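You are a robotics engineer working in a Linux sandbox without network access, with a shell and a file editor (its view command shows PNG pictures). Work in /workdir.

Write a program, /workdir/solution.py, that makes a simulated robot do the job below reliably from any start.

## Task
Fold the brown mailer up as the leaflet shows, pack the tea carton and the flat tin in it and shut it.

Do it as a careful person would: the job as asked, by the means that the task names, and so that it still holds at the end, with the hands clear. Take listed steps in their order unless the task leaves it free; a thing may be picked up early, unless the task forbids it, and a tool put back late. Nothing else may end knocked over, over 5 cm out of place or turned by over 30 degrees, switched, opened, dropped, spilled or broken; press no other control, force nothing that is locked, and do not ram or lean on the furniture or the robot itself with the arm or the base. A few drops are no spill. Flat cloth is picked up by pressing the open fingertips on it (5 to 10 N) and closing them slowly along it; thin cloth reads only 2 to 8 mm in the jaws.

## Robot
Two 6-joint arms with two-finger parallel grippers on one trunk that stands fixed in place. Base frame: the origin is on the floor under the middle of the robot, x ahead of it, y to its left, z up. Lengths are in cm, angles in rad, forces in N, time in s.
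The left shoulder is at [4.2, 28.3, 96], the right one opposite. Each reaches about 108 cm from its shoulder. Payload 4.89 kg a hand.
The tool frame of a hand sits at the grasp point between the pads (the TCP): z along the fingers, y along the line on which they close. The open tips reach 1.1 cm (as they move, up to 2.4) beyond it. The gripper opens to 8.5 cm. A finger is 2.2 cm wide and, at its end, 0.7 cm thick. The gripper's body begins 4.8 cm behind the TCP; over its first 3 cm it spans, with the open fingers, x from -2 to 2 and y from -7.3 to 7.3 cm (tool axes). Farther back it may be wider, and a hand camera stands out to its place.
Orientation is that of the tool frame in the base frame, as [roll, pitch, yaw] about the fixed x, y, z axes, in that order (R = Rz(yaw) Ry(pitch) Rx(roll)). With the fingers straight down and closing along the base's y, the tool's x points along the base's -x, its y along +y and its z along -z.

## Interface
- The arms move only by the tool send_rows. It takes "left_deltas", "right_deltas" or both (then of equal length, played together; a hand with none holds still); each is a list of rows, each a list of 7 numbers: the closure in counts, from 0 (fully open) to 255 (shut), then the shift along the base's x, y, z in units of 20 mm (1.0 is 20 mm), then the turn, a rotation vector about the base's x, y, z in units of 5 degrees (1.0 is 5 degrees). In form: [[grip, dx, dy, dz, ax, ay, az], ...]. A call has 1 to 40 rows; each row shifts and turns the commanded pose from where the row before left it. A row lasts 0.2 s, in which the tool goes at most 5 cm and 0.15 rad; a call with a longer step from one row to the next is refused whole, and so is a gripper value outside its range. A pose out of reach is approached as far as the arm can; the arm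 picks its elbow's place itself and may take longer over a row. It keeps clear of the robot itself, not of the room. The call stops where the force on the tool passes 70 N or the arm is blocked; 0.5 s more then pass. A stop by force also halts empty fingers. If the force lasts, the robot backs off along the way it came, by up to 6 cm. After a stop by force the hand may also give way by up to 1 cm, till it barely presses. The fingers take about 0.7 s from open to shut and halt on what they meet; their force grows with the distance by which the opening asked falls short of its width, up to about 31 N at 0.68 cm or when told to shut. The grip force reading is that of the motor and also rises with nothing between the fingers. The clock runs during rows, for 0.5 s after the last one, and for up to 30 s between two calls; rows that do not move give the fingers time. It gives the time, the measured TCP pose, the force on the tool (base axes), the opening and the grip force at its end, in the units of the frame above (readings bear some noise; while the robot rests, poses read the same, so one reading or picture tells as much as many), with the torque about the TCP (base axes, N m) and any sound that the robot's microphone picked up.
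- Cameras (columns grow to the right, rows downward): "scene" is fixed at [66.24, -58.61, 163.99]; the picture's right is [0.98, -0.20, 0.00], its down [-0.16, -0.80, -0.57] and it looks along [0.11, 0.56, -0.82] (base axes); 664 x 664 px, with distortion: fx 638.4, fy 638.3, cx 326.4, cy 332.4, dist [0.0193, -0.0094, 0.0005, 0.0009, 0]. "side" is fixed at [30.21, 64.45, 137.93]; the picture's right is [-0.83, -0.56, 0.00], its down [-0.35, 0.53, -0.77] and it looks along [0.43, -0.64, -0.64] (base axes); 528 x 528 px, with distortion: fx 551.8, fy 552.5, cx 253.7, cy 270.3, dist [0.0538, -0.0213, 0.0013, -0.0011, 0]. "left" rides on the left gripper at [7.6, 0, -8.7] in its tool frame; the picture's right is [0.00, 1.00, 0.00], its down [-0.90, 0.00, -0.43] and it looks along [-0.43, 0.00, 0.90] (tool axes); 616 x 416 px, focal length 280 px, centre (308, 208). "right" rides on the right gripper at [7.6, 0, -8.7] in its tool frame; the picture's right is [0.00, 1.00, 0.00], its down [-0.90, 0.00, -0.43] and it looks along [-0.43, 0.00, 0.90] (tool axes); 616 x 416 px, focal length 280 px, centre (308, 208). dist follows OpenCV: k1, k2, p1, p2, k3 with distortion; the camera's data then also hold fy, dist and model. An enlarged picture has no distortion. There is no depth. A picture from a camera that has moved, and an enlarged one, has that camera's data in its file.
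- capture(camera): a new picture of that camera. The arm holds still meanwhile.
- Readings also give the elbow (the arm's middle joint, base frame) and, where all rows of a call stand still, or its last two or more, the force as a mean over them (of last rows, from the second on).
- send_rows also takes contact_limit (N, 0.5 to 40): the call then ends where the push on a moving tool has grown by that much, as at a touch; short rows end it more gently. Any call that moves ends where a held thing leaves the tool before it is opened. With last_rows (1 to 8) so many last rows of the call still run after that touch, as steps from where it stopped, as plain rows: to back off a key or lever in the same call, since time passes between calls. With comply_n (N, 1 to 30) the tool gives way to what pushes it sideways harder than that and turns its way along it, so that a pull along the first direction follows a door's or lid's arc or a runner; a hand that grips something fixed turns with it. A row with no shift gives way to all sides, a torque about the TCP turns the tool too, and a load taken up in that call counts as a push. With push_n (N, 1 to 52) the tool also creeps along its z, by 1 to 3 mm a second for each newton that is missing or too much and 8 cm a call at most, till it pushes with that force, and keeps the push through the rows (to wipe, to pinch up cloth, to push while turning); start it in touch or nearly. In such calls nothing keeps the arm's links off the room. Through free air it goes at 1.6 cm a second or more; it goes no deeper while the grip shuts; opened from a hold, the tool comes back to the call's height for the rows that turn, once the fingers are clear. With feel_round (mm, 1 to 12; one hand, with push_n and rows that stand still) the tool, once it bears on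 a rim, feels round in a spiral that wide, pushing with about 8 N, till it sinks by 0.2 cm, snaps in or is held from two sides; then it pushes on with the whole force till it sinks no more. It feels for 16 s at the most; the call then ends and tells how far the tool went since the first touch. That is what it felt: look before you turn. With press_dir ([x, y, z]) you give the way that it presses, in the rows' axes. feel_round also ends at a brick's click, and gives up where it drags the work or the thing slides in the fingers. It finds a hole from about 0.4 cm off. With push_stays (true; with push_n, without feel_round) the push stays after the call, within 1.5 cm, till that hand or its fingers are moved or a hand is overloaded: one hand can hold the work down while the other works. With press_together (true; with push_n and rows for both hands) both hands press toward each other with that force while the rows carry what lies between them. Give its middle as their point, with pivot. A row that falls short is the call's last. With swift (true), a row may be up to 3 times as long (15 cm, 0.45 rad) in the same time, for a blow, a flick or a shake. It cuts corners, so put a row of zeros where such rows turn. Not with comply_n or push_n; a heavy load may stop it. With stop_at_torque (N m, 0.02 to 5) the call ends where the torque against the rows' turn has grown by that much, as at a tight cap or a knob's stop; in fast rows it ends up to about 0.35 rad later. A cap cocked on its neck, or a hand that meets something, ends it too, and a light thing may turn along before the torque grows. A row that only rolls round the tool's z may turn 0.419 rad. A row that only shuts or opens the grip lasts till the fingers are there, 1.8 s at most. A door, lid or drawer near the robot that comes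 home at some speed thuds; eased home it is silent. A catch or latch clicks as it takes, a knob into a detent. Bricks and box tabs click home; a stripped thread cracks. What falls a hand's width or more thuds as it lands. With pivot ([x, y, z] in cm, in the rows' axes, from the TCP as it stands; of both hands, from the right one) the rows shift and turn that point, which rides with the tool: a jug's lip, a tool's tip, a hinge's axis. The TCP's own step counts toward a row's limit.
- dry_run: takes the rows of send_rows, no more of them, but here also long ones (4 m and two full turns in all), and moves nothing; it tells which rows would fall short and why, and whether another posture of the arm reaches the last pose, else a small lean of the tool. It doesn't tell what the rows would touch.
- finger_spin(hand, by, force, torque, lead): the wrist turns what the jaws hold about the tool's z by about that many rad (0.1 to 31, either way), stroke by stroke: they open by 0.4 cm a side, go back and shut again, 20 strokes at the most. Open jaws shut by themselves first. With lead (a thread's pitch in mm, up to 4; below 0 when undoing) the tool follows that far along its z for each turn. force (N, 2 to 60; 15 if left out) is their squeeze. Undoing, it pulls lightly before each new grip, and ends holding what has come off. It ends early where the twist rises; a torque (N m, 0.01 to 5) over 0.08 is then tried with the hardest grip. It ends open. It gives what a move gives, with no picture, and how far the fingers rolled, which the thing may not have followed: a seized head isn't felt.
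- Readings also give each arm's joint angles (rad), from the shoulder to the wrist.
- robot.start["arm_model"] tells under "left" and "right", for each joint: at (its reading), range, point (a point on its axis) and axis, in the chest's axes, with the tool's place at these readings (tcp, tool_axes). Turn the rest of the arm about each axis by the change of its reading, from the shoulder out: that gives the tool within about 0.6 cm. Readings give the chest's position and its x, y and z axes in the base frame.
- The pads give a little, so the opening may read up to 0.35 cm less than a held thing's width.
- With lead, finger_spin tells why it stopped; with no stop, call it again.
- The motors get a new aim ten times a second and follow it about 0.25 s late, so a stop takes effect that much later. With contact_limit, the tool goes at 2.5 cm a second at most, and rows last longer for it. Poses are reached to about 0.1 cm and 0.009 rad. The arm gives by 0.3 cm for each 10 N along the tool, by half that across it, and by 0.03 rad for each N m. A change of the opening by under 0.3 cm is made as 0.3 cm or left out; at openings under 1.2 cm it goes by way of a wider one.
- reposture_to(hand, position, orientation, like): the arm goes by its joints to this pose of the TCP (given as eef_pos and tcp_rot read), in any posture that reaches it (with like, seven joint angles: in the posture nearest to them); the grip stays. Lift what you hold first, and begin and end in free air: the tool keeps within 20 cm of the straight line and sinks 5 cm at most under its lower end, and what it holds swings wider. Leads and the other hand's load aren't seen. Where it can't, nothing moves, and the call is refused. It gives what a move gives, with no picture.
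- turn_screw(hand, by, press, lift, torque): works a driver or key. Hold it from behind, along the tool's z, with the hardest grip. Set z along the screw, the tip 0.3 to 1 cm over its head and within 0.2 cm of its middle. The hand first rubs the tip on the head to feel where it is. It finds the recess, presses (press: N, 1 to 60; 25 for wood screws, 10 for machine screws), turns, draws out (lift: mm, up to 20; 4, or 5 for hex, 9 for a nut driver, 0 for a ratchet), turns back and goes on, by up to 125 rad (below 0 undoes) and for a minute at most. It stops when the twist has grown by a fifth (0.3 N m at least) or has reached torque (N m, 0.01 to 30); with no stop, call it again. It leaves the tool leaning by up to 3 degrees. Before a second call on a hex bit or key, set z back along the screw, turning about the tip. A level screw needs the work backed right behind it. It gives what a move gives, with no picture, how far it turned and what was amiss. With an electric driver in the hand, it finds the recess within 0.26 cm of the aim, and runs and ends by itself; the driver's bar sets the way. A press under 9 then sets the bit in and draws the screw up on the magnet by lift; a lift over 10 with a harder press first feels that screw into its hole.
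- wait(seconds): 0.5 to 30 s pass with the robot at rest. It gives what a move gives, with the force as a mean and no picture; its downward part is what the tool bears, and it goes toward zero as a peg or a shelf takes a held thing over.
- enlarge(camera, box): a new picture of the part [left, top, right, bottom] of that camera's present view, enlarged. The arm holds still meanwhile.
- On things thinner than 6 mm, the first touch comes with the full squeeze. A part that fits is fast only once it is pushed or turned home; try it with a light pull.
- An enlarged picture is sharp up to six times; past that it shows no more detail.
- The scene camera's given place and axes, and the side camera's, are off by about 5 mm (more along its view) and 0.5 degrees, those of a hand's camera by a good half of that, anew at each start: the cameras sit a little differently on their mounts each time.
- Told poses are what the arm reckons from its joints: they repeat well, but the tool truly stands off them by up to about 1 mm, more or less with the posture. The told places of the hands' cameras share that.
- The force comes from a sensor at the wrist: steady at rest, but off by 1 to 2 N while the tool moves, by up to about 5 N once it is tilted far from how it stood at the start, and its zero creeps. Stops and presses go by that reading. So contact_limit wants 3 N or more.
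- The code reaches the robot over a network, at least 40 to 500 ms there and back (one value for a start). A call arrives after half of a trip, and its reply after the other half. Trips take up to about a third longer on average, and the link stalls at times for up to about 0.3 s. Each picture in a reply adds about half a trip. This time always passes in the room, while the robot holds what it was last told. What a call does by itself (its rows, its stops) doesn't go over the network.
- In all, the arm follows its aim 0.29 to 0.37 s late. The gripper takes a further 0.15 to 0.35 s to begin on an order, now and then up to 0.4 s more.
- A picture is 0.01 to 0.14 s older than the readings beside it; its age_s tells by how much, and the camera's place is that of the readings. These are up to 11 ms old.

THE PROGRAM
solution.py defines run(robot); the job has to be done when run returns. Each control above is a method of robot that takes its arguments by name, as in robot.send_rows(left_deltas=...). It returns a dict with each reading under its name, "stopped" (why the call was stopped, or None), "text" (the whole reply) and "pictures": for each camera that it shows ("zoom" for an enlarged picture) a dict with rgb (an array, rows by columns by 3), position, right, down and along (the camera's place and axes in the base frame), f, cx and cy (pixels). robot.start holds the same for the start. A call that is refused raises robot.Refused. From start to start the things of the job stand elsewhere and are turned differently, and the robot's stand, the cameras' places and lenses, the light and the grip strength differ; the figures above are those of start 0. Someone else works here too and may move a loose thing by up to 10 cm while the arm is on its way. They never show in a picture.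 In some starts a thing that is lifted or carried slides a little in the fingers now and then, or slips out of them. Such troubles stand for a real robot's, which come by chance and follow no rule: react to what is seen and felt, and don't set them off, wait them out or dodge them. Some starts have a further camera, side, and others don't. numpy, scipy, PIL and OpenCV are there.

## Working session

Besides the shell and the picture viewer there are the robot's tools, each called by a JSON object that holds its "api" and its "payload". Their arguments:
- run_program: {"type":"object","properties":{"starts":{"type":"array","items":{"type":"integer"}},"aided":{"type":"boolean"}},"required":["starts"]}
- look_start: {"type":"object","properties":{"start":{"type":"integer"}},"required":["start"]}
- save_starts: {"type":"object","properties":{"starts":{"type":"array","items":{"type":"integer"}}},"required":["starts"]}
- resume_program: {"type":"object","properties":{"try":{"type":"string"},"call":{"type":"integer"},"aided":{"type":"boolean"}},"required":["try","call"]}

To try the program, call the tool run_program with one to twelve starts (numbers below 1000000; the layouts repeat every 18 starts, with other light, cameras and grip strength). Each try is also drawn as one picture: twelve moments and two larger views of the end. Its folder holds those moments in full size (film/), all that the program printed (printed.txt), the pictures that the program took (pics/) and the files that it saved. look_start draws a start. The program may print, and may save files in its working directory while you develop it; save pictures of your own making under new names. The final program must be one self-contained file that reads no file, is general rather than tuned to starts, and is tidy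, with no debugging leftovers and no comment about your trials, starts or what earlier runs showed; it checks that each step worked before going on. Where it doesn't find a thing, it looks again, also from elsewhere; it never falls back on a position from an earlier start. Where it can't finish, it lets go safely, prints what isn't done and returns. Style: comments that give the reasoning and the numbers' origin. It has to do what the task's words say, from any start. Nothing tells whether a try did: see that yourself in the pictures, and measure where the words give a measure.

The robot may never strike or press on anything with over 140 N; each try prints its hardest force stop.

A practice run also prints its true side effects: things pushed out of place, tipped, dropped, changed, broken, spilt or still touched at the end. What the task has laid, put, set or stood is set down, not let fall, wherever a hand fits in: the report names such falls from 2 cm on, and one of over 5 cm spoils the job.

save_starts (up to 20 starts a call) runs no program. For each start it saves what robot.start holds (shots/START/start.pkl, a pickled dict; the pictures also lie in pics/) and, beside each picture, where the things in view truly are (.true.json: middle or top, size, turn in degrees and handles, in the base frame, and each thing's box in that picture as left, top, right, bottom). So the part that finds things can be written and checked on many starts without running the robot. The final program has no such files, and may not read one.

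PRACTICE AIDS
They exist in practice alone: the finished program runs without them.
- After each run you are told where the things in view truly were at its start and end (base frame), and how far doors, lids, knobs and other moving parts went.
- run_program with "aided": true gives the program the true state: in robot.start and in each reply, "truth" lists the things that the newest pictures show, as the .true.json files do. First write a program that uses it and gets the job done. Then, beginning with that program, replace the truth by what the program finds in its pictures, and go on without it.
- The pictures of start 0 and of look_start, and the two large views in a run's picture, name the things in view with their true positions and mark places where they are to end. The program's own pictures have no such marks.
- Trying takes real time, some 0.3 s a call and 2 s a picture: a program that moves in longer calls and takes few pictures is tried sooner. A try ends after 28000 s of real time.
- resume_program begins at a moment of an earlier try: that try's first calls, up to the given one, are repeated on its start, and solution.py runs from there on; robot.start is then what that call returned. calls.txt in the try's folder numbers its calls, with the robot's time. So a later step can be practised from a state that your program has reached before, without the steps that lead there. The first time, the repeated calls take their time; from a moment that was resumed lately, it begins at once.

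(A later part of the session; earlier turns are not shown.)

```bash
cd /workdir/runs; for r in 020_start20 020_start32; do echo == $r; cut -c1-215 $r/log.txt; done
```

```text
== 020_start20
23 LOOK: tip(-8.4 8.9 27.8) w0.00 F(0.6 0.7 0.0) H1 box(0.0 0.0 0.0 0.0) 
37 pry z=-0.06 k=0.36: tip(-9.3 3.0 0.4) w5.16 F(-7.2 -0.3 -0.1) H25 box(-0.1 0.1 -0.1 0.0) 
46 top: tip(-4.8 3.0 11.9) w5.12 F(-5.1 -0.9 1.5) H25 box(1.3 0.0 -0.2 39.0) BW=38 FW=7 LOW=2 ROW=2
48 set: tip(-10.2 3.0 5.4) w5.00 F(0.1 0.1 -0.9) H24 box(0.2 0.1 0.0 15.0) BW=15 LOW=2 ROW=2
60 pinch: tip(5.1 3.1 15.1) w0.28 F(-1.4 -0.9 0.5) H25 box(5.4 -0.1 0.0 88.0) BW=88 FW=3
76 down: tip(-5.5 3.1 4.0) w0.28 F(-0.0 -0.4 1.7) H1 box(0.1 -0.0 0.0 0.0) BW=46
92 free: tip(-8.1 3.1 9.7) w3.00 F(0.7 0.8 -0.8) H29 box(0.2 0.0 0.2 0.0) BW=44 FW=63
96 LOOK: tip(-0.2 16.2 27.7) w0.00 F(0.2 -0.6 0.1) H30 box(0.0 0.0 0.0 0.0) BW=44 FW=63
109 top 158: tip(-1.8 2.9 3.1) w0.00 F(-3.5 2.7 20.5) H28 box(0.1 -0.1 0.0 0.0) BW=44 FW=149 LFE=-27 RFE=-27
123 set: tip(-8.7 2.9 14.4) w0.00 F(-0.2 0.1 -0.4) H29 box(0.1 -0.1 0.0 0.0) BW=44 LFE=-25 RFE=-25
128 LOOK: tip(-8.5 9.0 27.8) w0.00 F(0.7 1.1 -1.3) H30 box(0.0 0.0 0.0 0.0) BW=44 LFE=-25 RFE=-25
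141 hook: tip(24.9 3.9 13.0) w0.00 F(0.4 0.4 0.2) H32 box(0.0 0.0 0.0 0.0) BW=44 LFE=-25
154 top 156: tip(2.1 -0.0 3.0) w0.00 F(1.9 -0.1 21.3) H31 box(0.0 0.0 0.0 0.0) BW=145 LFE=-25 LBE=-17 RBE=-17
169 set: tip(12.8 20.1 19.3) w0.00 F(0.5 0.2 1.0) H32 box(0.0 0.0 0.0 0.0) LFE=-25 LBE=-14 RBE=-14
175 LOOK: tip(-0.1 16.1 27.8) w0.00 F(0.6 2.5 0.4) H33 box(0.0 0.0 0.0 0.0) LFE=-25 LBE=-14 RBE=-14
185 ear: tip(2.8 6.2 1.2) w0.00 F(0.5 4.3 0.9) H32 box(0.0 0.0 0.2 0.0) BW=85 LFE=-25 LBE=-14 RFE=-25 RBE=148
193 set: tip(3.6 19.9 13.6) w0.00 F(2.0 1.6 -0.9) H32 box(0.1 0.0 0.0 0.0) BW=84 LFE=-25 LBE=-14 RBE=85
201 ear: tip(-2.6 6.3 1.6) w0.00 F(2.2 3.4 -0.2) H32 box(0.1 0.0 0.2 0.0) BW=84 FW=88 LFE=-25 LBE=-14 RFE=149 RBE=85
210 set: tip(-3.5 20.1 13.7) w0.00 F(0.9 1.9 -0.2) H32 box(0.1 0.0 0.0 0.0) BW=84 FW=87 LFE=-25 LBE=-14 RFE=86
215 LOOK: tip(-8.5 8.8 28.0) w0.00 F(1.3 1.9 0.1) H32 box(0.0 0.0 0.0 0.0) BW=84 FW=87 LFE=-25 LBE=-14 RFE=86
232 ear: tip(2.8 6.2 1.1) w0.00 F(0.8 -0.2 1.5) H28 box(0.0 0.0 0.0 0.0) BW=84 FW=87 LFE=-25 LBE=150 RFE=86 RBE=85
246 set: tip(8.5 17.8 13.5) w0.00 F(1.5 -1.4 2.1) H28 box(0.0 0.0 0.0 0.0) FW=87 LBE=86 RFE=86 RBE=85
254 ear: tip(-2.7 6.3 1.4) w0.00 F(2.4 -0.5 1.5) H29 box(0.0 0.0 0.0 0.0) FW=86 LFE=149 LBE=86 RFE=86 RBE=85
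268 set: tip(-8.5 17.8 13.1) w0.00 F(0.3 0.8 -0.4) H28 box(0.0 0.0 0.0 0.0) FW=92 LFE=85 RFE=86 RBE=85
273 LOOK: tip(0.1 16.1 27.7) w0.00 F(0.9 -0.5 0.5) H30 box(0.0 0.0 0.0 0.0) FW=92 LBE=86 RFE=86 RBE=85
287 pry z=-0.05 k=0.36: tip(0.1 23.2 -0.0) w0.00 F(-0.6 14.8 3.1) H21 box(0.0 -0.1 0.0 0.0) FW=92 LFE=85 LBE=86 RFE=86 RBE=85
295 top: tip(0.1 18.6 5.2) w0.00 F(1.2 1.1 -0.9) H21 box(0.0 -0.1 0.0 0.0) FW=92 LFE=85 LBE=86 LWT=14 LIW=60 RFE=85 RBE=85
298 set: tip(0.1 23.5 3.8) w0.00 F(-0.1 0.2 0.0) H21 box(0.0 -0.1 0.0 0.0) FW=92 LFE=85 LBE=86 LIW=31 RFE=85 RBE=85
311 LOOK: tip(-8.4 8.9 27.8) w0.00 F(0.8 1.4 -1.1) H23 box(0.0 0.0 0.0 0.0) FW=92 LFE=85 LBE=86 RFE=85 RBE=85
315 under: tip(-0.4 21.5 1.3) w0.00 F(0.2 0.1 0.4) H24 box(0.0 0.0 0.0 0.0) FW=92 LFE=85 LBE=86 LIW=32 RFE=85 RBE=85
   STOP stopped in row 20 (left hand): the held thing left the tool; the commanded pose is now the measured one
328 160: tip(-0.4 7.8 1.8) w2.80 F(1.2 -1.4 4.4) H31 box(0.0 0.0 0.0 0.0) BW=88 LWT=18 LIW=137 RFE=85 RBE=85
   STOP stopped in row 1 (left hand): the held thing left the tool; the commanded pose is now the measured one
341 shut: tip(-0.5 8.8 1.9) w0.92 F(-0.2 2.0 -2.4) H6 box(0.0 0.1 0.0 1.0) BW=88 LWT=57 LIW=122 RFE=85 RBE=85
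347 free: tip(-0.1 8.7 9.6) w0.00 F(-0.7 0.0 0.4) H3 box(0.0 0.1 0.0 0.0) BW=88 LFE=86 LBE=86 LOW=52 LWT=30 LIW=80 RFE=85 RBE=85
352 seat: tip(-0.1 8.6 6.5) w0.00 F(-4.1 2.4 19.8) H2 box(0.0 0.1 0.0 0.0) BW=88 LFE=87 LOW=51 LWT=31 RFE=85 RBE=85
362 LOOK: tip(-0.1 16.0 27.8) w0.00 F(0.2 -0.5 0.8) H1 box(0.0 0.0 0.0 0.0) LWT=30 LIW=80 RFE=85 RBE=85
375 pry z=-0.06 k=0.36: tip(0.0 23.2 -0.0) w0.00 F(0.8 14.0 2.1) H19 box(0.0 -0.1 0.0 0.0) BW=88 LFE=86 LBE=86 RFE=85 RBE=85
383 top: tip(-0.0 18.6 5.2) w0.00 F(1.7 3.6 0.5) H20 box(0.0 -0.1 0.0 0.0) BW=88 LFE=86 LBE=86 RFE=85 RBE=85 RWT=44 RIW=27
386 set: tip(-0.0 23.5 3.8) w0.00 F(0.7 -0.4 0.3) H20 box(0.0 -0.1 0.0 0.0) BW=88 LFE=86 LBE=86 RFE=85 RBE=85 RWT=22 RIW=12
398 LOOK: tip(-8.5 8.9 27.8) w0.00 F(0.2 1.8 0.3) H26 box(0.0 0.0 0.0 0.0) BW=88 LFE=88 LOW=48 LWT=26 LIW=95 RFE=85 RBE=85
403 under: tip(-0.5 21.4 1.4) w0.00 F(1.5 2.4 0.0) H26 box(0.0 0.0 0.0 0.0) BW=88 LBE=92 LOW=48 LWT=26 LIW=96 RFE=85 RWT=22 RIW=12
414 160: tip(-0.5 7.8 1.6) w2.72 F(-1.0 -1.5 2.2) H24 box(0.0 -0.1 0.0 0.0) BW=88 LBE=93 LOW=48 LIW=96 RWT=99 RIW=60
424 shut: tip(-0.4 8.7 1.8) w0.96 F(2.3 -1.6 -1.2) H6 box(0.2 -0.1 -0.8 0.0) LFE=86 LBE=84 LOW=44 LIW=95 RWT=71 RIW=109
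431 free: tip(0.1 8.6 9.4) w0.00 F(-0.1 -0.6 0.2) H4 box(0.3 -0.2 -1.0 0.0) LFE=86 LBE=84 LOW=44 LIW=95 RWT=78 RIW=101
   HEARD click, click
436 seat: tip(0.0 8.5 6.5) w0.00 F(-6.7 -0.4 26.1) H2 box(0.3 -0.2 -1.0 0.0) LFE=86 LBE=84 LOW=44 LIW=94 RWT=92
446 LOOK: tip(-0.1 16.3 27.8) w0.00 F(1.0 1.4 -0.4) H0 box(0.0 0.0 0.0 0.0) LFE=86 LBE=84 LOW=43 LWT=28 LIW=80
463 grip: tip(-9.1 34.7 0.8) w5.36 F(0.3 1.1 0.0) H2 box(0.0 0.0 0.0 0.0) LFE=86 LBE=84 LIW=80 ff5 tea(-6.9 32.4 1.0 43.0 0.0)in(-3.1 -0.0 2.8) fla(-11.2 -30.0 0.9 11.0 0.0)
464 lifted: tip(-9.1 34.7 2.8) w5.36 F(0.6 1.2 -0.9) H2 box(0.0 0.0 0.0 0.0) LFE=86 LBE=84 LIW=80 ff5 tea(-6.9 32.4 3.0 43.0 0.0)in(-3.2 -0.0 2.8) fla(-11.2 -30.0 0.9 11.0 0.0)
466 high: tip(-9.1 34.8 11.8) w5.36 F(0.1 1.0 -1.0) H1 box(0.0 0.0 0.0 0.0) LFE=86 LBE=84 LIW=80 ff5 tea(-6.9 32.4 11.9 43.0 0.0)in(-3.2 -0.0 2.9) fla(-11.2 -30.0 0.9 11.0 0.0)
469 over: tip(-1.6 3.6 12.1) w5.36 F(-0.3 0.8 0.2) H1 box(0.0 0.0 0.0 0.0) LFE=86 LIW=80 ff6 tea(-1.6 0.5 11.0 0.0 22.0)in(-3.1 -0.0 3.1) fla(-11.2 -30.0 0.9 11.0 0.0)
474 low: tip(0.0 3.5 3.6) w5.36 F(-1.3 0.8 0.9) H2 box(0.0 0.0 -0.2 0.0) BW=88 L=-4 LFE=86 LBE=84 LOW=43 LIW=80 ff5 tea(0.1 0.3 2.8 0.0 17.0)in(-3.2 0.0 2.9) fla(-11.2 -30.0 0.9 11.0 0.0)
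478 out: tip(-2.1 3.6 11.1) w5.72 F(-0.7 0.7 -0.3) H1 box(0.0 0.0 0.0 0.0) LFE=86 LBE=84 LIW=80 ff0 tea(0.1 0.7 1.3 0.0 0.0) fla(-11.2 -30.0 0.9 11.0 0.0)
484 LOOK: tip(-8.6 8.7 27.9) w0.00 F(0.1 1.6 -0.6) H1 box(0.0 0.0 0.0 0.0) BW=88 LFE=86 LBE=84 LIW=80
504 grip: tip(-11.2 30.0 0.7) w5.00 F(0.5 -0.5 0.5) H0 box(0.0 0.0 0.0 0.0) LOW=43 LWT=28 LIW=80 ff21 tea(0.1 -0.7 1.3 0.0 0.0) fla(-11.2 30.0 1.0 11.0 0.0)in(-0.1 -0.0 1.8)
505 lifted: tip(-11.2 30.0 2.6) w5.00 F(0.7 0.2 -0.3) H0 box(0.0 0.0 0.0 0.0) LOW=43 LWT=28 LIW=80 ff21 tea(0.1 -0.7 1.3 0.0 0.0) fla(-11.2 30.0 2.9 11.0 0.0)in(-0.1 -0.0 1.8)
508 high: tip(-11.1 30.1 11.6) w5.00 F(0.2 0.1 -0.4) H1 box(0.0 0.0 0.0 0.0) LOW=43 LWT=28 LIW=80 ff21 tea(0.1 -0.7 1.3 0.0 0.0) fla(-11.1 30.1 11.9 11.0 0.0)in(-0.1 -0.0 1.8)
512 over: tip(-0.6 -0.2 12.1) w5.00 F(0.1 0.3 -0.2) H0 box(0.0 0.0 0.0 0.0) BW=88 LFE=86 LIW=80 ff21 tea(0.1 -0.7 1.3 0.0 0.0) fla(-0.5 -0.2 12.4 -1.0 0.0)in(-0.1 0.0 1.8)
   STOP stopped in row 6 (right hand): the force on the tool changed by as much as was asked; the commanded pose now lies on the row's line, as far along as the tool got
517 low: tip(0.4 -0.2 2.9) w5.00 F(-0.3 -0.5 1.0) H0 box(0.0 0.0 0.0 0.0) BW=88 LFE=86 LBE=84 LOW=43 LIW=80 ff21 tea(0.1 -0.7 1.3 0.0 0.0)in(0.4 0.5 3.7) fla(0.5 -0.2 3.2 -1.0 0.0)in(-0.1 0.0 1.8)
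522 out: tip(-4.5 7.6 18.3) w6.20 F(-0.1 0.2 -0.2) H0 box(0.0 0.0 0.0 0.0) BW=88 LIW=80 ff0 tea(0.1 -0.7 1.3 0.0 0.0) fla(0.5 -0.2 3.2 -1.0 0.0)
527 LOOK: tip(-0.0 16.1 27.7) w0.00 F(1.3 1.6 0.7) H1 box(0.0 0.0 0.0 0.0) LOW=43 LWT=28 LIW=80
544 wing: tip(5.0 5.3 11.2) w1.56 F(1.8 3.6 -0.7) H1 box(0.1 -0.2 1.0 0.0) LFE=86 LBE=86 LOW=42 LWT=30 LIW=80 RW=157
551 set: tip(4.7 17.8 16.2) w5.64 F(1.7 2.4 -0.5) H1 box(-0.0 -0.1 -0.0 0.0) LFE=86 LBE=86 LOW=42 LWT=30 LIW=80
556 LOOK: tip(-8.4 8.8 27.8) w0.00 F(1.4 1.7 0.2) H1 box(0.0 0.0 0.0 0.0) LFE=86 LBE=86 LOW=42 LWT=30 LIW=80
576 wing: tip(5.0 5.5 11.3) w1.44 F(1.9 1.2 1.3) H3 box(0.1 0.0 0.0 0.0) LBE=87 LW=159 LIW=80 RW=102
582 set: tip(4.7 17.9 16.3) w5.60 F(1.5 -0.3 1.3) H2 box(-0.0 0.1 0.0 0.0) LW=95 LWT=30 LIW=80 RW=101
587 LOOK: tip(-0.1 16.1 27.8) w0.00 F(0.1 -0.3 0.6) H1 box(0.0 0.0 0.0 0.0) LFE=86 LBE=86 LW=95 RW=101
592 pinch: tip(5.5 3.1 20.2) w0.28 F(1.1 0.1 1.8) H1 box(-0.1 -0.0 0.0 0.0) LFE=86 LW=95 RW=100
604 set: tip(0.4 6.2 23.7) w3.00 F(1.3 1.8 -1.4) H2 box(0.0 0.0 0.0 0.0) BW=88 F=37 LFE=86 LW=92
609 LOOK: tip(-8.4 8.9 27.9) w0.00 F(0.4 2.0 -1.0) H3 box(0.0 0.0 0.0 0.0) BW=88 F=37 LFE=86 LW=92
627 162: tip(-1.9 0.2 11.2) w3.96 F(-3.1 1.3 2.4) H4 box(0.4 0.0 0.0 0.0) L=48 F=107 LBE=87 LIW=78
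628 181: tip(-2.8 0.1 8.4) w4.00 F(-3.4 2.9 1.2) H4 box(0.5 -0.1 0.0 0.0) L=66 F=107 LFE=86 LBE=87
635 96: tip(-4.3 0.2 6.4) w5.88 F(-0.0 0.7 5.9) H2 box(0.1 0.0 0.0 0.0) F=88 LFE=85 LBE=87
643 LOOK: tip(-0.2 16.2 27.8) w0.00 F(0.3 -0.4 1.1) H1 box(0.0 0.0 0.0 0.0) F=88 LWT=30 LIW=78
== 020_start32
23 LOOK: tip(-8.4 8.9 27.8) w0.00 F(-0.7 1.0 1.0) H0 box(0.0 0.0 0.0 0.0) 
39 pry z=-0.15 k=0.47: tip(-9.1 3.0 0.4) w5.12 F(-7.5 1.3 1.7) H21 box(0.1 0.1 0.1 0.0) 
48 top: tip(-4.7 3.0 11.8) w5.12 F(-7.1 0.3 3.7) H20 box(1.4 0.0 0.1 38.0) BW=38 FW=8
50 set: tip(-10.1 3.0 5.3) w5.00 F(-0.1 0.0 0.6) H20 box(0.4 0.1 -0.1 15.0) BW=15 LOW=2 ROW=2
62 pinch: tip(5.2 2.9 15.1) w0.28 F(-1.1 -0.2 0.7) H20 box(5.5 0.1 0.2 87.0) BW=87 FW=3
79 down: tip(-5.4 3.0 4.0) w0.32 F(0.7 -0.1 2.1) H0 box(0.2 0.1 -0.0 0.0) BW=46
96 free: tip(-8.1 3.0 9.7) w3.00 F(-1.0 -0.2 0.5) H32 box(0.1 0.0 -0.2 0.0) BW=45 FW=63
101 LOOK: tip(-0.1 16.1 27.7) w0.00 F(0.4 1.0 1.1) H31 box(0.0 0.0 0.0 0.0) BW=45 FW=63
113 top 156: tip(-1.9 2.7 3.3) w0.00 F(-4.4 2.6 20.8) H30 box(0.2 0.0 -0.2 0.0) BW=45 FW=146 LFE=-19 RFE=-19
126 set: tip(-8.7 2.8 14.5) w0.00 F(-0.2 -0.1 -0.4) H30 box(0.2 0.0 -0.2 0.0) BW=45 LFE=-16 RFE=-16
132 LOOK: tip(-8.6 8.7 27.8) w0.00 F(-0.8 0.1 0.5) H31 box(0.0 0.0 0.0 0.0) BW=45 LFE=-16 RFE=-16
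145 hook: tip(24.7 4.0 13.3) w0.00 F(0.0 0.1 0.1) H30 box(0.0 0.0 0.2 0.0) BW=45 LFE=-16
160 top 160: tip(2.0 0.1 2.7) w0.00 F(2.8 1.1 22.3) H29 box(0.0 0.0 0.0 0.0) BW=149 LFE=-16 LBE=-27 RBE=-27
174 set: tip(12.8 20.1 19.2) w0.00 F(-0.2 -0.3 0.3) H30 box(0.0 0.0 0.2 0.0) BW=92 FW=80 LFE=-16 LBE=-26 RBE=-26
180 LOOK: tip(-0.2 16.2 27.7) w0.00 F(-0.4 0.5 0.1) H29 box(0.0 0.0 0.0 0.0) BW=92 FW=80 LFE=-16 LBE=-26 RBE=-26
190 ear: tip(2.7 6.1 1.2) w0.00 F(-1.0 2.1 0.8) H29 box(0.0 0.0 -0.2 0.0) FW=80 LFE=-16 LBE=-26 RFE=-16 RBE=149
199 set: tip(3.4 19.9 13.5) w0.00 F(-0.1 0.8 -0.1) H29 box(0.0 0.0 0.0 0.0) BW=88 FW=80 LFE=-16 LBE=-26 RBE=86
208 ear: tip(-2.7 6.3 1.6) w0.00 F(0.7 1.6 0.4) H29 box(0.0 0.0 -0.4 0.0) BW=88 FW=85 LFE=-16 LBE=-26 RFE=149 RBE=86
216 set: tip(-3.6 20.1 13.6) w0.00 F(0.0 0.3 -0.1) H29 box(0.0 0.0 0.0 0.0) BW=88 FW=84 LFE=-16 LBE=-26 RFE=86
222 LOOK: tip(-8.5 8.8 27.9) w0.00 F(0.2 -0.4 0.3) H29 box(0.0 0.0 0.0 0.0) BW=88 FW=84 LFE=-16 LBE=-26 RBE=86
240 ear: tip(2.8 6.0 1.1) w0.00 F(0.4 2.4 2.8) H29 box(0.0 0.0 -0.2 0.0) BW=86 FW=84 LFE=-16 LBE=150 RFE=86 RBE=86
254 set: tip(8.5 17.6 13.5) w0.00 F(2.3 1.7 2.1) H29 box(0.0 0.0 0.0 0.0) BW=92 FW=84 LBE=86 RFE=86 RBE=86
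262 ear: tip(-2.6 6.1 1.5) w0.00 F(1.8 1.7 2.3) H29 box(0.1 0.0 -0.2 0.0) BW=92 FW=88 LFE=152 LBE=86 RFE=86 RBE=86
277 set: tip(-8.4 17.6 13.1) w0.00 F(-0.3 0.2 0.9) H29 box(0.1 0.0 0.0 0.0) BW=92 LFE=87 RFE=86 RBE=86
282 LOOK: tip(-0.1 15.9 27.7) w0.00 F(0.3 0.6 1.2) H28 box(0.0 0.0 0.0 0.0) BW=92 LBE=86 RFE=86 RBE=86
299 pry z=-0.08 k=0.36: tip(0.1 23.1 -0.0) w0.00 F(-0.5 16.8 3.4) H21 box(0.0 -0.2 -1.0 0.0) BW=92 LFE=87 LBE=86 RFE=86 RBE=86
307 top: tip(0.1 18.4 5.2) w0.00 F(1.0 2.8 1.0) H21 box(0.0 -0.2 -1.0 0.0) BW=92 LFE=87 LBE=86 LWT=50 LIW=22 RFE=86 RBE=86
310 set: tip(0.1 23.3 3.8) w0.00 F(0.1 0.2 0.3) H21 box(0.0 -0.2 -1.0 0.0) BW=92 LFE=87 LBE=86 LWT=26 LIW=9 RFE=86 RBE=86
323 LOOK: tip(-8.5 8.6 27.9) w0.00 F(-0.7 0.2 0.9) H24 box(0.0 0.0 0.0 0.0) BW=92 LFE=87 LBE=86 RFE=86 RBE=86
328 under: tip(-0.4 21.1 1.6) w0.00 F(1.0 1.9 1.0) H25 box(0.0 0.0 0.0 0.0) BW=92 LFE=87 LBE=86 LWT=27 LIW=9 RFE=86 RBE=86
340 160: tip(-0.3 7.7 1.9) w2.84 F(0.3 4.8 6.3) H24 box(0.0 0.0 0.0 0.0) LWT=99 LIW=57 RFE=86 RBE=86
   STOP stopped in row 1 (left hand): the held thing left the tool; the commanded pose is now the measured one
   HEARD click, click
   STOP stopped in row 2 (left hand): the held thing left the tool; the commanded pose is now the measured one
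357 shut: tip(-0.5 8.7 1.9) w0.96 F(-0.3 -0.5 2.2) H2 box(-0.1 -0.1 0.8 0.0) LWT=81 LIW=99 RFE=86 RBE=86
364 free: tip(-0.0 8.7 9.5) w0.00 F(-0.4 -0.2 0.1) H3 box(-0.1 -0.1 0.8 0.0) LWT=81 LIW=98 RFE=86 RBE=86
369 seat: tip(-0.0 8.5 6.5) w0.00 F(-7.1 -0.6 21.3) H2 box(-0.1 -0.1 0.8 0.0) RFE=86 RBE=86
379 LOOK: tip(0.3 16.2 27.7) w0.00 F(0.4 0.8 1.3) H1 box(0.0 0.0 0.0 0.0) RFE=86 RBE=86
393 pry z=-0.05 k=0.36: tip(-0.0 23.2 -0.0) w0.00 F(-0.5 14.1 3.5) H21 box(0.0 -0.1 0.0 0.0) RFE=86 RBE=86
402 top: tip(-0.1 18.6 5.2) w0.00 F(-0.7 2.2 -0.2) H21 box(0.0 -0.1 0.0 0.0) RFE=86 RBE=86 RWT=50 RIW=21
405 set: tip(-0.0 23.5 3.8) w0.00 F(-0.1 0.2 0.2) H21 box(0.0 -0.1 0.0 0.0) RFE=86 RBE=86 RWT=25 RIW=9
419 LOOK: tip(-8.5 8.9 27.8) w0.00 F(-0.1 -0.1 0.3) H25 box(0.0 0.0 0.0 0.0) RFE=86 RBE=86
423 under: tip(-0.5 21.4 1.5) w0.00 F(-0.4 1.0 0.4) H24 box(0.0 0.0 0.0 0.0) RFE=86 RWT=25 RIW=9
   STOP stopped in row 20 (right hand): the held thing left the tool; the commanded pose is now the measured one
437 160: tip(-0.5 7.9 1.8) w2.64 F(1.2 0.2 2.6) H28 box(0.0 0.0 0.0 0.0) RWT=99 RIW=60
450 shut: tip(-0.5 8.7 2.0) w0.92 F(-0.7 -0.2 -0.5) H5 box(0.0 -0.1 0.0 0.0) RWT=70 RIW=110
457 free: tip(-0.0 8.6 9.6) w0.00 F(-0.2 0.4 -0.2) H5 box(0.0 -0.1 0.0 0.0) RWT=78 RIW=101
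   HEARD click, click
462 seat: tip(-0.1 8.5 6.5) w0.00 F(-7.1 -0.4 20.4) H4 box(0.0 -0.1 0.0 0.0) 
472 LOOK: tip(-0.1 16.1 27.8) w0.00 F(-0.4 0.7 -0.2) H1 box(0.0 0.0 0.0 0.0) RWT=88
   STOP stopped in row 5 (left hand): the force on the tool changed by as much as was asked; the commanded pose now lies on the row's line, as far along as the tool got
494 grip: tip(5.1 35.9 0.7) w5.44 F(-2.2 -1.0 3.5) H1 box(-0.2 0.0 0.0 0.0) RWT=88 ff0 tea(9.4 41.1 2.2 15.0 31.0) fla(9.2 -33.3 0.9 17.0 0.0)
496 lifted: tip(5.1 35.9 2.5) w5.04 F(-1.6 -0.7 0.3) H1 box(-0.1 0.0 0.0 0.0) RWT=88 ff0 tea(9.2 41.8 1.0 15.0 0.0) fla(9.2 -33.3 0.9 17.0 0.0)
498 high: tip(5.1 35.9 11.6) w5.04 F(-1.3 -0.8 0.1) H1 box(-0.2 0.0 0.0 0.0) RWT=88 ff0 tea(9.2 41.8 1.0 15.0 0.0) fla(9.2 -33.3 0.9 17.0 0.0)
503 over: tip(-1.6 3.6 11.9) w5.04 F(-0.1 0.2 0.4) H1 box(-0.2 0.0 0.0 0.0) RWT=88 ff0 tea(9.2 41.8 1.0 15.0 0.0) fla(9.2 -33.3 0.9 17.0 0.0)
508 low: tip(0.0 3.6 3.4) w5.04 F(-1.8 -0.2 1.0) H1 box(-0.1 0.0 0.0 0.0) BW=88 L=-5 RWT=88 ff0 tea(9.2 41.8 1.0 15.0 0.0) fla(9.2 -33.3 0.9 17.0 0.0)
513 out: tip(-2.0 3.6 11.0) w5.76 F(-0.4 -0.1 -0.1) H1 box(-0.1 0.0 0.2 0.0) RWT=88 ff0 tea(9.2 41.8 1.0 15.0 0.0) fla(9.2 -33.3 0.9 17.0 0.0)
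519 LOOK: tip(-8.4 8.8 27.7) w0.00 F(-1.0 0.1 0.9) H1 box(0.0 0.0 0.0 0.0) RWT=88
539 grip: tip(9.4 33.4 0.6) w5.00 F(-0.4 -0.3 0.4) H1 box(0.0 0.0 0.2 0.0) RWT=88 ff18 tea(9.3 -41.8 1.0 15.0 0.0) fla(9.3 33.3 1.0 17.0 0.0)in(-0.1 0.0 1.7)
540 lifted: tip(9.3 33.4 2.6) w5.00 F(-0.1 0.1 -1.1) H1 box(0.0 0.0 0.2 0.0) RWT=88 ff18 tea(9.3 -41.8 1.0 15.0 0.0) fla(9.3 33.3 3.0 17.0 0.0)in(-0.1 -0.0 1.7)
542 high: tip(9.3 33.4 11.6) w5.00 F(-0.2 -0.4 -0.5) H1 box(0.0 0.0 0.2 0.0) RWT=88 ff19 tea(9.3 -41.8 1.0 15.0 0.0) fla(9.3 33.3 11.9 17.0 0.0)in(-0.1 -0.0 1.8)
547 over: tip(-0.5 -0.2 12.0) w5.00 F(-0.4 -0.4 -0.7) H1 box(0.0 0.0 0.0 0.0) RWT=88 ff19 tea(9.3 -41.8 1.0 15.0 0.0) fla(-0.5 -0.2 11.8 0.0 1.0)in(-0.0 -0.0 2.3)
552 low: tip(0.5 -0.2 2.6) w5.00 F(-0.4 -0.4 -0.5) H1 box(0.0 0.0 0.2 0.0) RWT=88 ff19 tea(9.3 -41.8 1.0 15.0 0.0) fla(0.5 -0.2 2.4 0.0 1.0)in(-0.0 0.0 2.4)
556 out: tip(-4.5 7.8 18.3) w6.24 F(-0.4 -0.3 -0.1) H0 box(0.0 0.0 0.0 0.0) RWT=88 ff0 tea(9.3 -41.8 1.0 15.0 0.0) fla(0.5 -0.2 1.2 0.0 0.0)
562 LOOK: tip(0.1 16.2 27.7) w0.00 F(-0.6 0.2 0.1) H1 box(0.0 0.0 0.0 0.0) RWT=88
579 wing: tip(5.0 5.5 11.2) w1.60 F(-1.5 1.9 0.8) H3 box(-0.1 -0.1 0.8 0.0) RW=156 RWT=88
586 set: tip(4.8 17.8 16.2) w5.60 F(-0.5 0.7 -0.1) H1 box(-0.2 -0.0 -0.2 0.0) 
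591 LOOK: tip(-8.1 8.9 27.8) w0.00 F(-0.2 -0.3 0.5) H2 box(0.0 0.0 0.0 0.0) RWT=88
611 wing: tip(4.9 5.4 11.1) w1.44 F(1.7 4.4 3.4) H3 box(0.1 -0.1 0.0 0.0) LW=161 RW=101 RWT=88
618 set: tip(4.7 17.8 16.1) w5.64 F(1.4 1.6 2.4) H1 box(0.0 0.1 0.0 0.0) LW=93 RW=100 RWT=88
623 LOOK: tip(-0.1 16.1 27.6) w0.00 F(0.6 1.3 1.5) H0 box(0.0 0.0 0.0 0.0) RW=100 RWT=88
628 pinch: tip(5.5 3.0 20.1) w0.32 F(1.6 1.0 1.7) H1 box(-0.1 0.1 0.0 0.0) LW=93 RW=100 RWT=88
640 set: tip(0.3 6.1 23.6) w3.00 F(-0.5 0.5 2.0) H1 box(0.0 0.0 0.0 0.0) F=37 LW=93 RW=99 RWT=88
645 LOOK: tip(-8.6 8.8 27.8) w0.00 F(-1.0 0.4 0.5) H1 box(0.0 0.0 0.0 0.0) RW=99 RWT=88
664 162: tip(-1.9 -0.0 11.0) w3.76 F(-3.7 0.9 3.9) H2 box(0.4 0.1 0.0 0.0) L=49 F=109 LW=93 RWT=88
666 181: tip(-2.8 -0.0 8.3) w3.92 F(-5.0 1.0 5.1) H2 box(0.4 0.1 0.0 0.0) L=67 F=108 LW=93 RWT=88
673 96: tip(-4.2 -0.0 6.4) w6.00 F(1.1 1.0 9.9) H1 box(0.1 0.1 0.0 0.0) F=88 LW=93 RWT=88
682 LOOK: tip(-0.2 16.0 27.6) w0.00 F(0.7 1.1 1.1) H1 box(0.0 0.0 0.0 0.0) F=88 LW=93 RWT=88
```

```bash
cd /workdir; ls; ls src dev runs | head -150; wc -l src/*.py
```

```text
dev
pics
runs
shots
solution.py
src
start0
dev:
arms.py
core.py
e1.py
e2.py
e3.py
e4.py
e5.py
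e6.py
e7.py
e8.py
e9.py
full.txt
go.py
go2.py
kin.py
lay.py
lib0.py
m1.py
m2.py
m3.py
out
prof.py
sim.py
st.py
st1.py
st2.py
t1.py
t2.py
t3.py
t4.py
t5.py
util.py

runs:
002_start0
003_start0
004_start0
005_start6
006_start6
007_start11
008_start11
009_start11
010_start11
011_start11
011_start3
012_start11
012_start3
013_start1
013_start11
013_start15
013_start4
013_start6
013_start8
014_start1
014_start10
014_start14
014_start4
014_start6
014_start8
015_start0
015_start11
015_start12
015_start2
016_start0
016_start12
017_start12
018_start12
019_start12
020_start0
020_start20
020_start27
020_start31
020_start32
020_start8

src:
hack.py
p1_arms.py
p2_model.py
p4_job.py
shim_run.py
shim_truth.py
    6 src/hack.py
  172 src/p1_arms.py
   72 src/p2_model.py
  632 src/p4_job.py
   14 src/shim_run.py
   69 src/shim_truth.py
  965 total
```

```bash
cd /workdir/src; cat p1_arms.py p2_model.py
```

```text
"""Folds the brown mailer, packs the tea carton and the flat tin in it, and shuts it.

One hand holds the card down while the other folds. Creased card springs back by about 40 %, so
each fold is taken well past square. After each step a hand camera looks at the mailer and a hinged
model of it is fitted to the picture; that gives its place for the next step and shows whether the
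last one worked.

Lengths are in cm, forces in N, angles in degrees. Moves are written in the mailer's frame: the
origin is on the table under the middle of its floor, u runs from the front wall to the lid, v to
the working hand's side and z up. They are mirrored when the right hand works.
"""
import re
from typing import NamedTuple

import cv2
import numpy as np
from scipy.ndimage import gaussian_filter1d, map_coordinates
from scipy.optimize import least_squares
from scipy.spatial.transform import Rotation

U, V, Z = np.eye(3)
HAND = {1: 'left', -1: 'right'}


class Trouble(Exception):
    """A step did not go as planned."""


def sin(degrees):
    return np.sin(np.radians(degrees))


def cos(degrees):
    return np.cos(np.radians(degrees))


def rot(axis, degrees):
    return Rotation.from_rotvec(np.asarray(axis, float) * np.radians(degrees)).as_matrix()


def unit(vectors):
    return vectors / np.linalg.norm(vectors, axis=-1, keepdims=True)


def ramp(x, xs, ys):
    return float(np.interp(x, xs, ys))


def steps(start, end, step):
    """Evenly spaced values after start, up to end, at most step apart."""
    return np.linspace(start, end, max(1, int(np.ceil(abs(end - start) / step))) + 1)[1:]


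# ------------------------------------------------------------------------------------------ hands

OPEN = 8.5
PAD_HALF_WIDTH = 1.1
PAD_THICKNESS = 0.75
CAMERA = np.array([7.6, 0, -8.7])                 # in the tool frame


class Pose(NamedTuple):
    """Place and axes of a tool frame, and the opening of its jaws."""
    p: np.ndarray
    R: np.ndarray
    w: float

    def moved(self, *shift):
        return self._replace(p=self.p + np.ravel(shift))

    def opened(self, w):
        return self._replace(w=w)


def tip_reach(w):
    """How far the tips stand beyond the TCP. They ride on 5.75 cm links: 1.1 open, 2.4 shut."""
    return np.sqrt(5.75 ** 2 - (w / 2 - 0.55) ** 2) - 3.3


def tool(camera=0, back=0, out=0):
    """Fingers down, the camera swung from -u toward +v, the wrist leant to +u and to +v."""
    return rot(V, back) @ rot(U, -out) @ rot(Z, -camera) @ np.diag([-1.0, 1.0, -1.0])


def tip_at(point, R, w=0, x=0, y=0):
    """The pose that brings the spot (x, y) of the plane of the fingertips to a point."""
    return Pose(np.asarray(point, float) - R @ [x, y, tip_reach(w)], R, w)


def touching(point, R, push):
    """The pose in which the shut fingertips' foremost edge in the push's direction is at a point."""
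    x, y = np.clip((R.T @ push)[:2] / 0.12, -1, 1)
    return tip_at(point, R, 0, PAD_HALF_WIDTH * x, PAD_THICKNESS * y)


def looking(eye, target, camera):
    """The pose with the camera at eye and the target in the part of its picture above the fingers."""
    R = tool(camera)
    ray, wanted = R @ [-sin(10), 0, cos(10)], unit(np.subtract(target, eye))
    R = rot(unit(np.cross(ray, wanted)), np.degrees(np.arccos(ray @ wanted))) @ R
    return Pose(eye - R @ CAMERA, R, 0)


class Arms:
    """Sends both hands along poses in the base frame and keeps the latest readings."""

    def __init__(self, robot):
        self.robot = robot
        self.reading = robot.start
        self.aim = {hand: self.measured(hand) for hand in HAND.values()}
        self.heard = ''

    def note(self, reply):
        self.reading = reply
        self.heard += str(reply.get('heard') or '')

    def measured(self, hand):
        R = Rotation.from_euler('xyz', self.reading[hand + '_tcp_rot']).as_matrix()
        return Pose(np.array(self.reading[hand + '_eef_pos']), R, min(OPEN, self.reading[hand + '_width']))

    def force(self, hand):
        return np.array(self.reading[hand + '_force'])

    def wait(self, seconds):
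        self.note(self.robot.wait(seconds=seconds))

    def rows(self, paths, speed, rest):
        """Cuts paths into rows of at most speed cm and 0.14 rad; also tells each row's waypoint."""
        rows, waypoint, now = {hand: [] for hand in paths}, [], dict(self.aim)
        count = max(map(len, paths.values()))
        for i in range(count + rest):
            goal = {hand: path[min(i, len(path) - 1)] for hand, path in paths.items()}
            shift = {hand: goal[hand].p - now[hand].p for hand in paths}
            turn = {hand: Rotation.from_matrix(goal[hand].R @ now[hand].R.T).as_rotvec() for hand in paths}
            need = max(max(np.linalg.norm(shift[h]) / speed, np.linalg.norm(turn[h]) / 0.14) for h in paths)
            n = max(1, int(np.ceil(need - 1e-6)))
            for hand in paths:
                step = [*(shift[hand] / n / 2).tolist(), *(np.degrees(turn[hand]) / n / 5).tolist()]
                for w in np.linspace(now[hand].w, goal[hand].w, n + 1)[1:]:
                    rows[hand].append([int(round(255 * (1 - min(w, OPEN) / OPEN))), *step])
            waypoint += [i] * n
            now.update(goal)
        return rows, waypoint

    def follow(self, paths, speed=3.0, rest=0, **options):
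        """Follows {hand: [Pose]}, then rests some rows. Returns False if contact_limit ended it."""
        for _ in range(8):
            rows, waypoint = self.rows(paths, speed, rest)
            for first in range(0, len(waypoint), 40):
                part = {hand + '_deltas': r[first:first + 40] for hand, r in rows.items()}
                self.note(self.robot.send_rows(**part, **options))
                why = self.reading['stopped']
                if why:
                    break
            else:
                self.aim.update({hand: path[-1] for hand, path in paths.items()})
                return True
            # A stop sets the aims of both hands to where they are, so a holding hand goes slack.
            row = re.search(r'row (\d+)', why)
            row = min(len(waypoint), first + (int(row[1]) if row else 1)) - 1
            paths = {hand: paths[hand][min(waypoint[row], len(paths[hand]) - 1):] if hand in paths else [aim]
                     for hand, aim in self.aim.items()}
            for hand, aim in self.aim.items():
                w = OPEN * (1 - rows[hand][row][0] / 255) if hand in rows else aim.w
                self.aim[hand] = self.measured(hand).opened(w)
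            if 'left the tool' not in why:        # a panel that slides off a pad reads as a loss too
                break
        if 'contact_limit' in options and 'blocked' not in why:
            return False
        raise Trouble(why)


# ----------------------------------------------------------------------------------------- mailer

# The blank's measures, read off rectified pictures of it. The card is 0.3 thick and folds about
# its middle layer.
SKIN = 0.15
HALF_DEPTH = 5.54         # floor's middle to the creases of the front and back walls
HALF_WIDTH = 9.09         # floor's middle to the creases of the outer side walls
WALL = 6.28               # height of a wall from its crease
WALL_TOP = 0.69           # strip between an outer and an inner side wall
INNER_WALL = 5.94
EAR_CREASE = 8.74
LID = 10.76
WING_CREASE = 7.95
FLAP = 5.6
RIM = WALL + SKIN


class Panel(NamedTuple):
    parent: str           # None for the two panels on the crease that always lies on the table
    pivot: np.ndarray     # a point of its crease in the flat blank
    axis: np.ndarray      # turning about it by a positive angle folds the panel up
    outline: np.ndarray   # convex, anticlockwise, in the flat blank


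def blank():
    """The panels by name, parents first."""
    panels = {}

    def add(name, parent, pivot, axis, corners):
        outline = cv2.convexHull(np.array(corners, np.float32))[:, 0]
        panels[name] = Panel(parent, np.array([*pivot, SKIN]), axis, np.c_[outline, np.full(len(outline), SKIN)])

    def both(half):
        return half + [(u, -v) for u, v in half]

    d, e = HALF_DEPTH, EAR_CREASE
    lid, flap = d + WALL, d + WALL + LID
    add('floor', None, (d, 0), V, both([(-d, HALF_WIDTH), (d, HALF_WIDTH)]))
    add('back wall', None, (d, 0), -V, both([(d, e), (lid, e)]))
    add('front wall', 'floor', (-d, 0), V, both([(-d, e), (-lid, e)]))
    add('lid', 'back wall', (lid, 0), -V, both([(lid, WING_CREASE), (flap, WING_CREASE)]))
    add('flap', 'lid', (flap, 0), -V,
        both([(flap + a, b) for a, b in ((0, 7.45), (3.6, 7.45), (4.6, 7.15), (5.3, 6.45), (FLAP, 5.4))]))
    ear = [(0.3, 0), (6.05, 0), (5.85, 2.6), (4.5, 5.05), (0.65, 5.05), (0.3, 4.7)]
    wing = [(0.3, 0), (0.8, 1.65), (2.2, 3.25), (4.7, 5.25), (8.3, 5.25), (10.1, 0)]
    for s, side in HAND.items():
        for k, end in ((-1, 'front'), (1, 'back')):
            add(f'{side} {end} ear', f'{end} wall', (0, s * e), s * U, [(k * (d + a), s * (e + b)) for a, b in ear])
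        add(f'{side} wing', 'lid', (0, s * WING_CREASE), s * U, [(lid + a, s * (WING_CREASE + b)) for a, b in wing])
        parent, v = 'floor', HALF_WIDTH
        for part, length, near, far in (('outer wall', WALL, 5.65, 5.65), ('wall top', WALL_TOP, 5.2, 5.2),
                                        ('inner wall', INNER_WALL, 5.2, 5.0)):
            corners = [(k * a, s * b) for k in (1, -1) for a, b in ((near, v), (far, v + length))]
            add(f'{side} {part}', parent, (0, s * v), s * U, corners)
            parent, v = f'{side} {part}', v + length
    return panels


PANELS = blank()


class Good(NamedTuple):
    name: str
    size: tuple           # length, width, height
    rounding: float       # radius of its upright edges
    hue: int              # sign of log(red / green)


TEA = Good('tea carton', (10.0, 5.4, 2.0), 0.0, -1)
TIN = Good('flat tin', (8.0, 5.0, 1.9), 0.5, 1)
```

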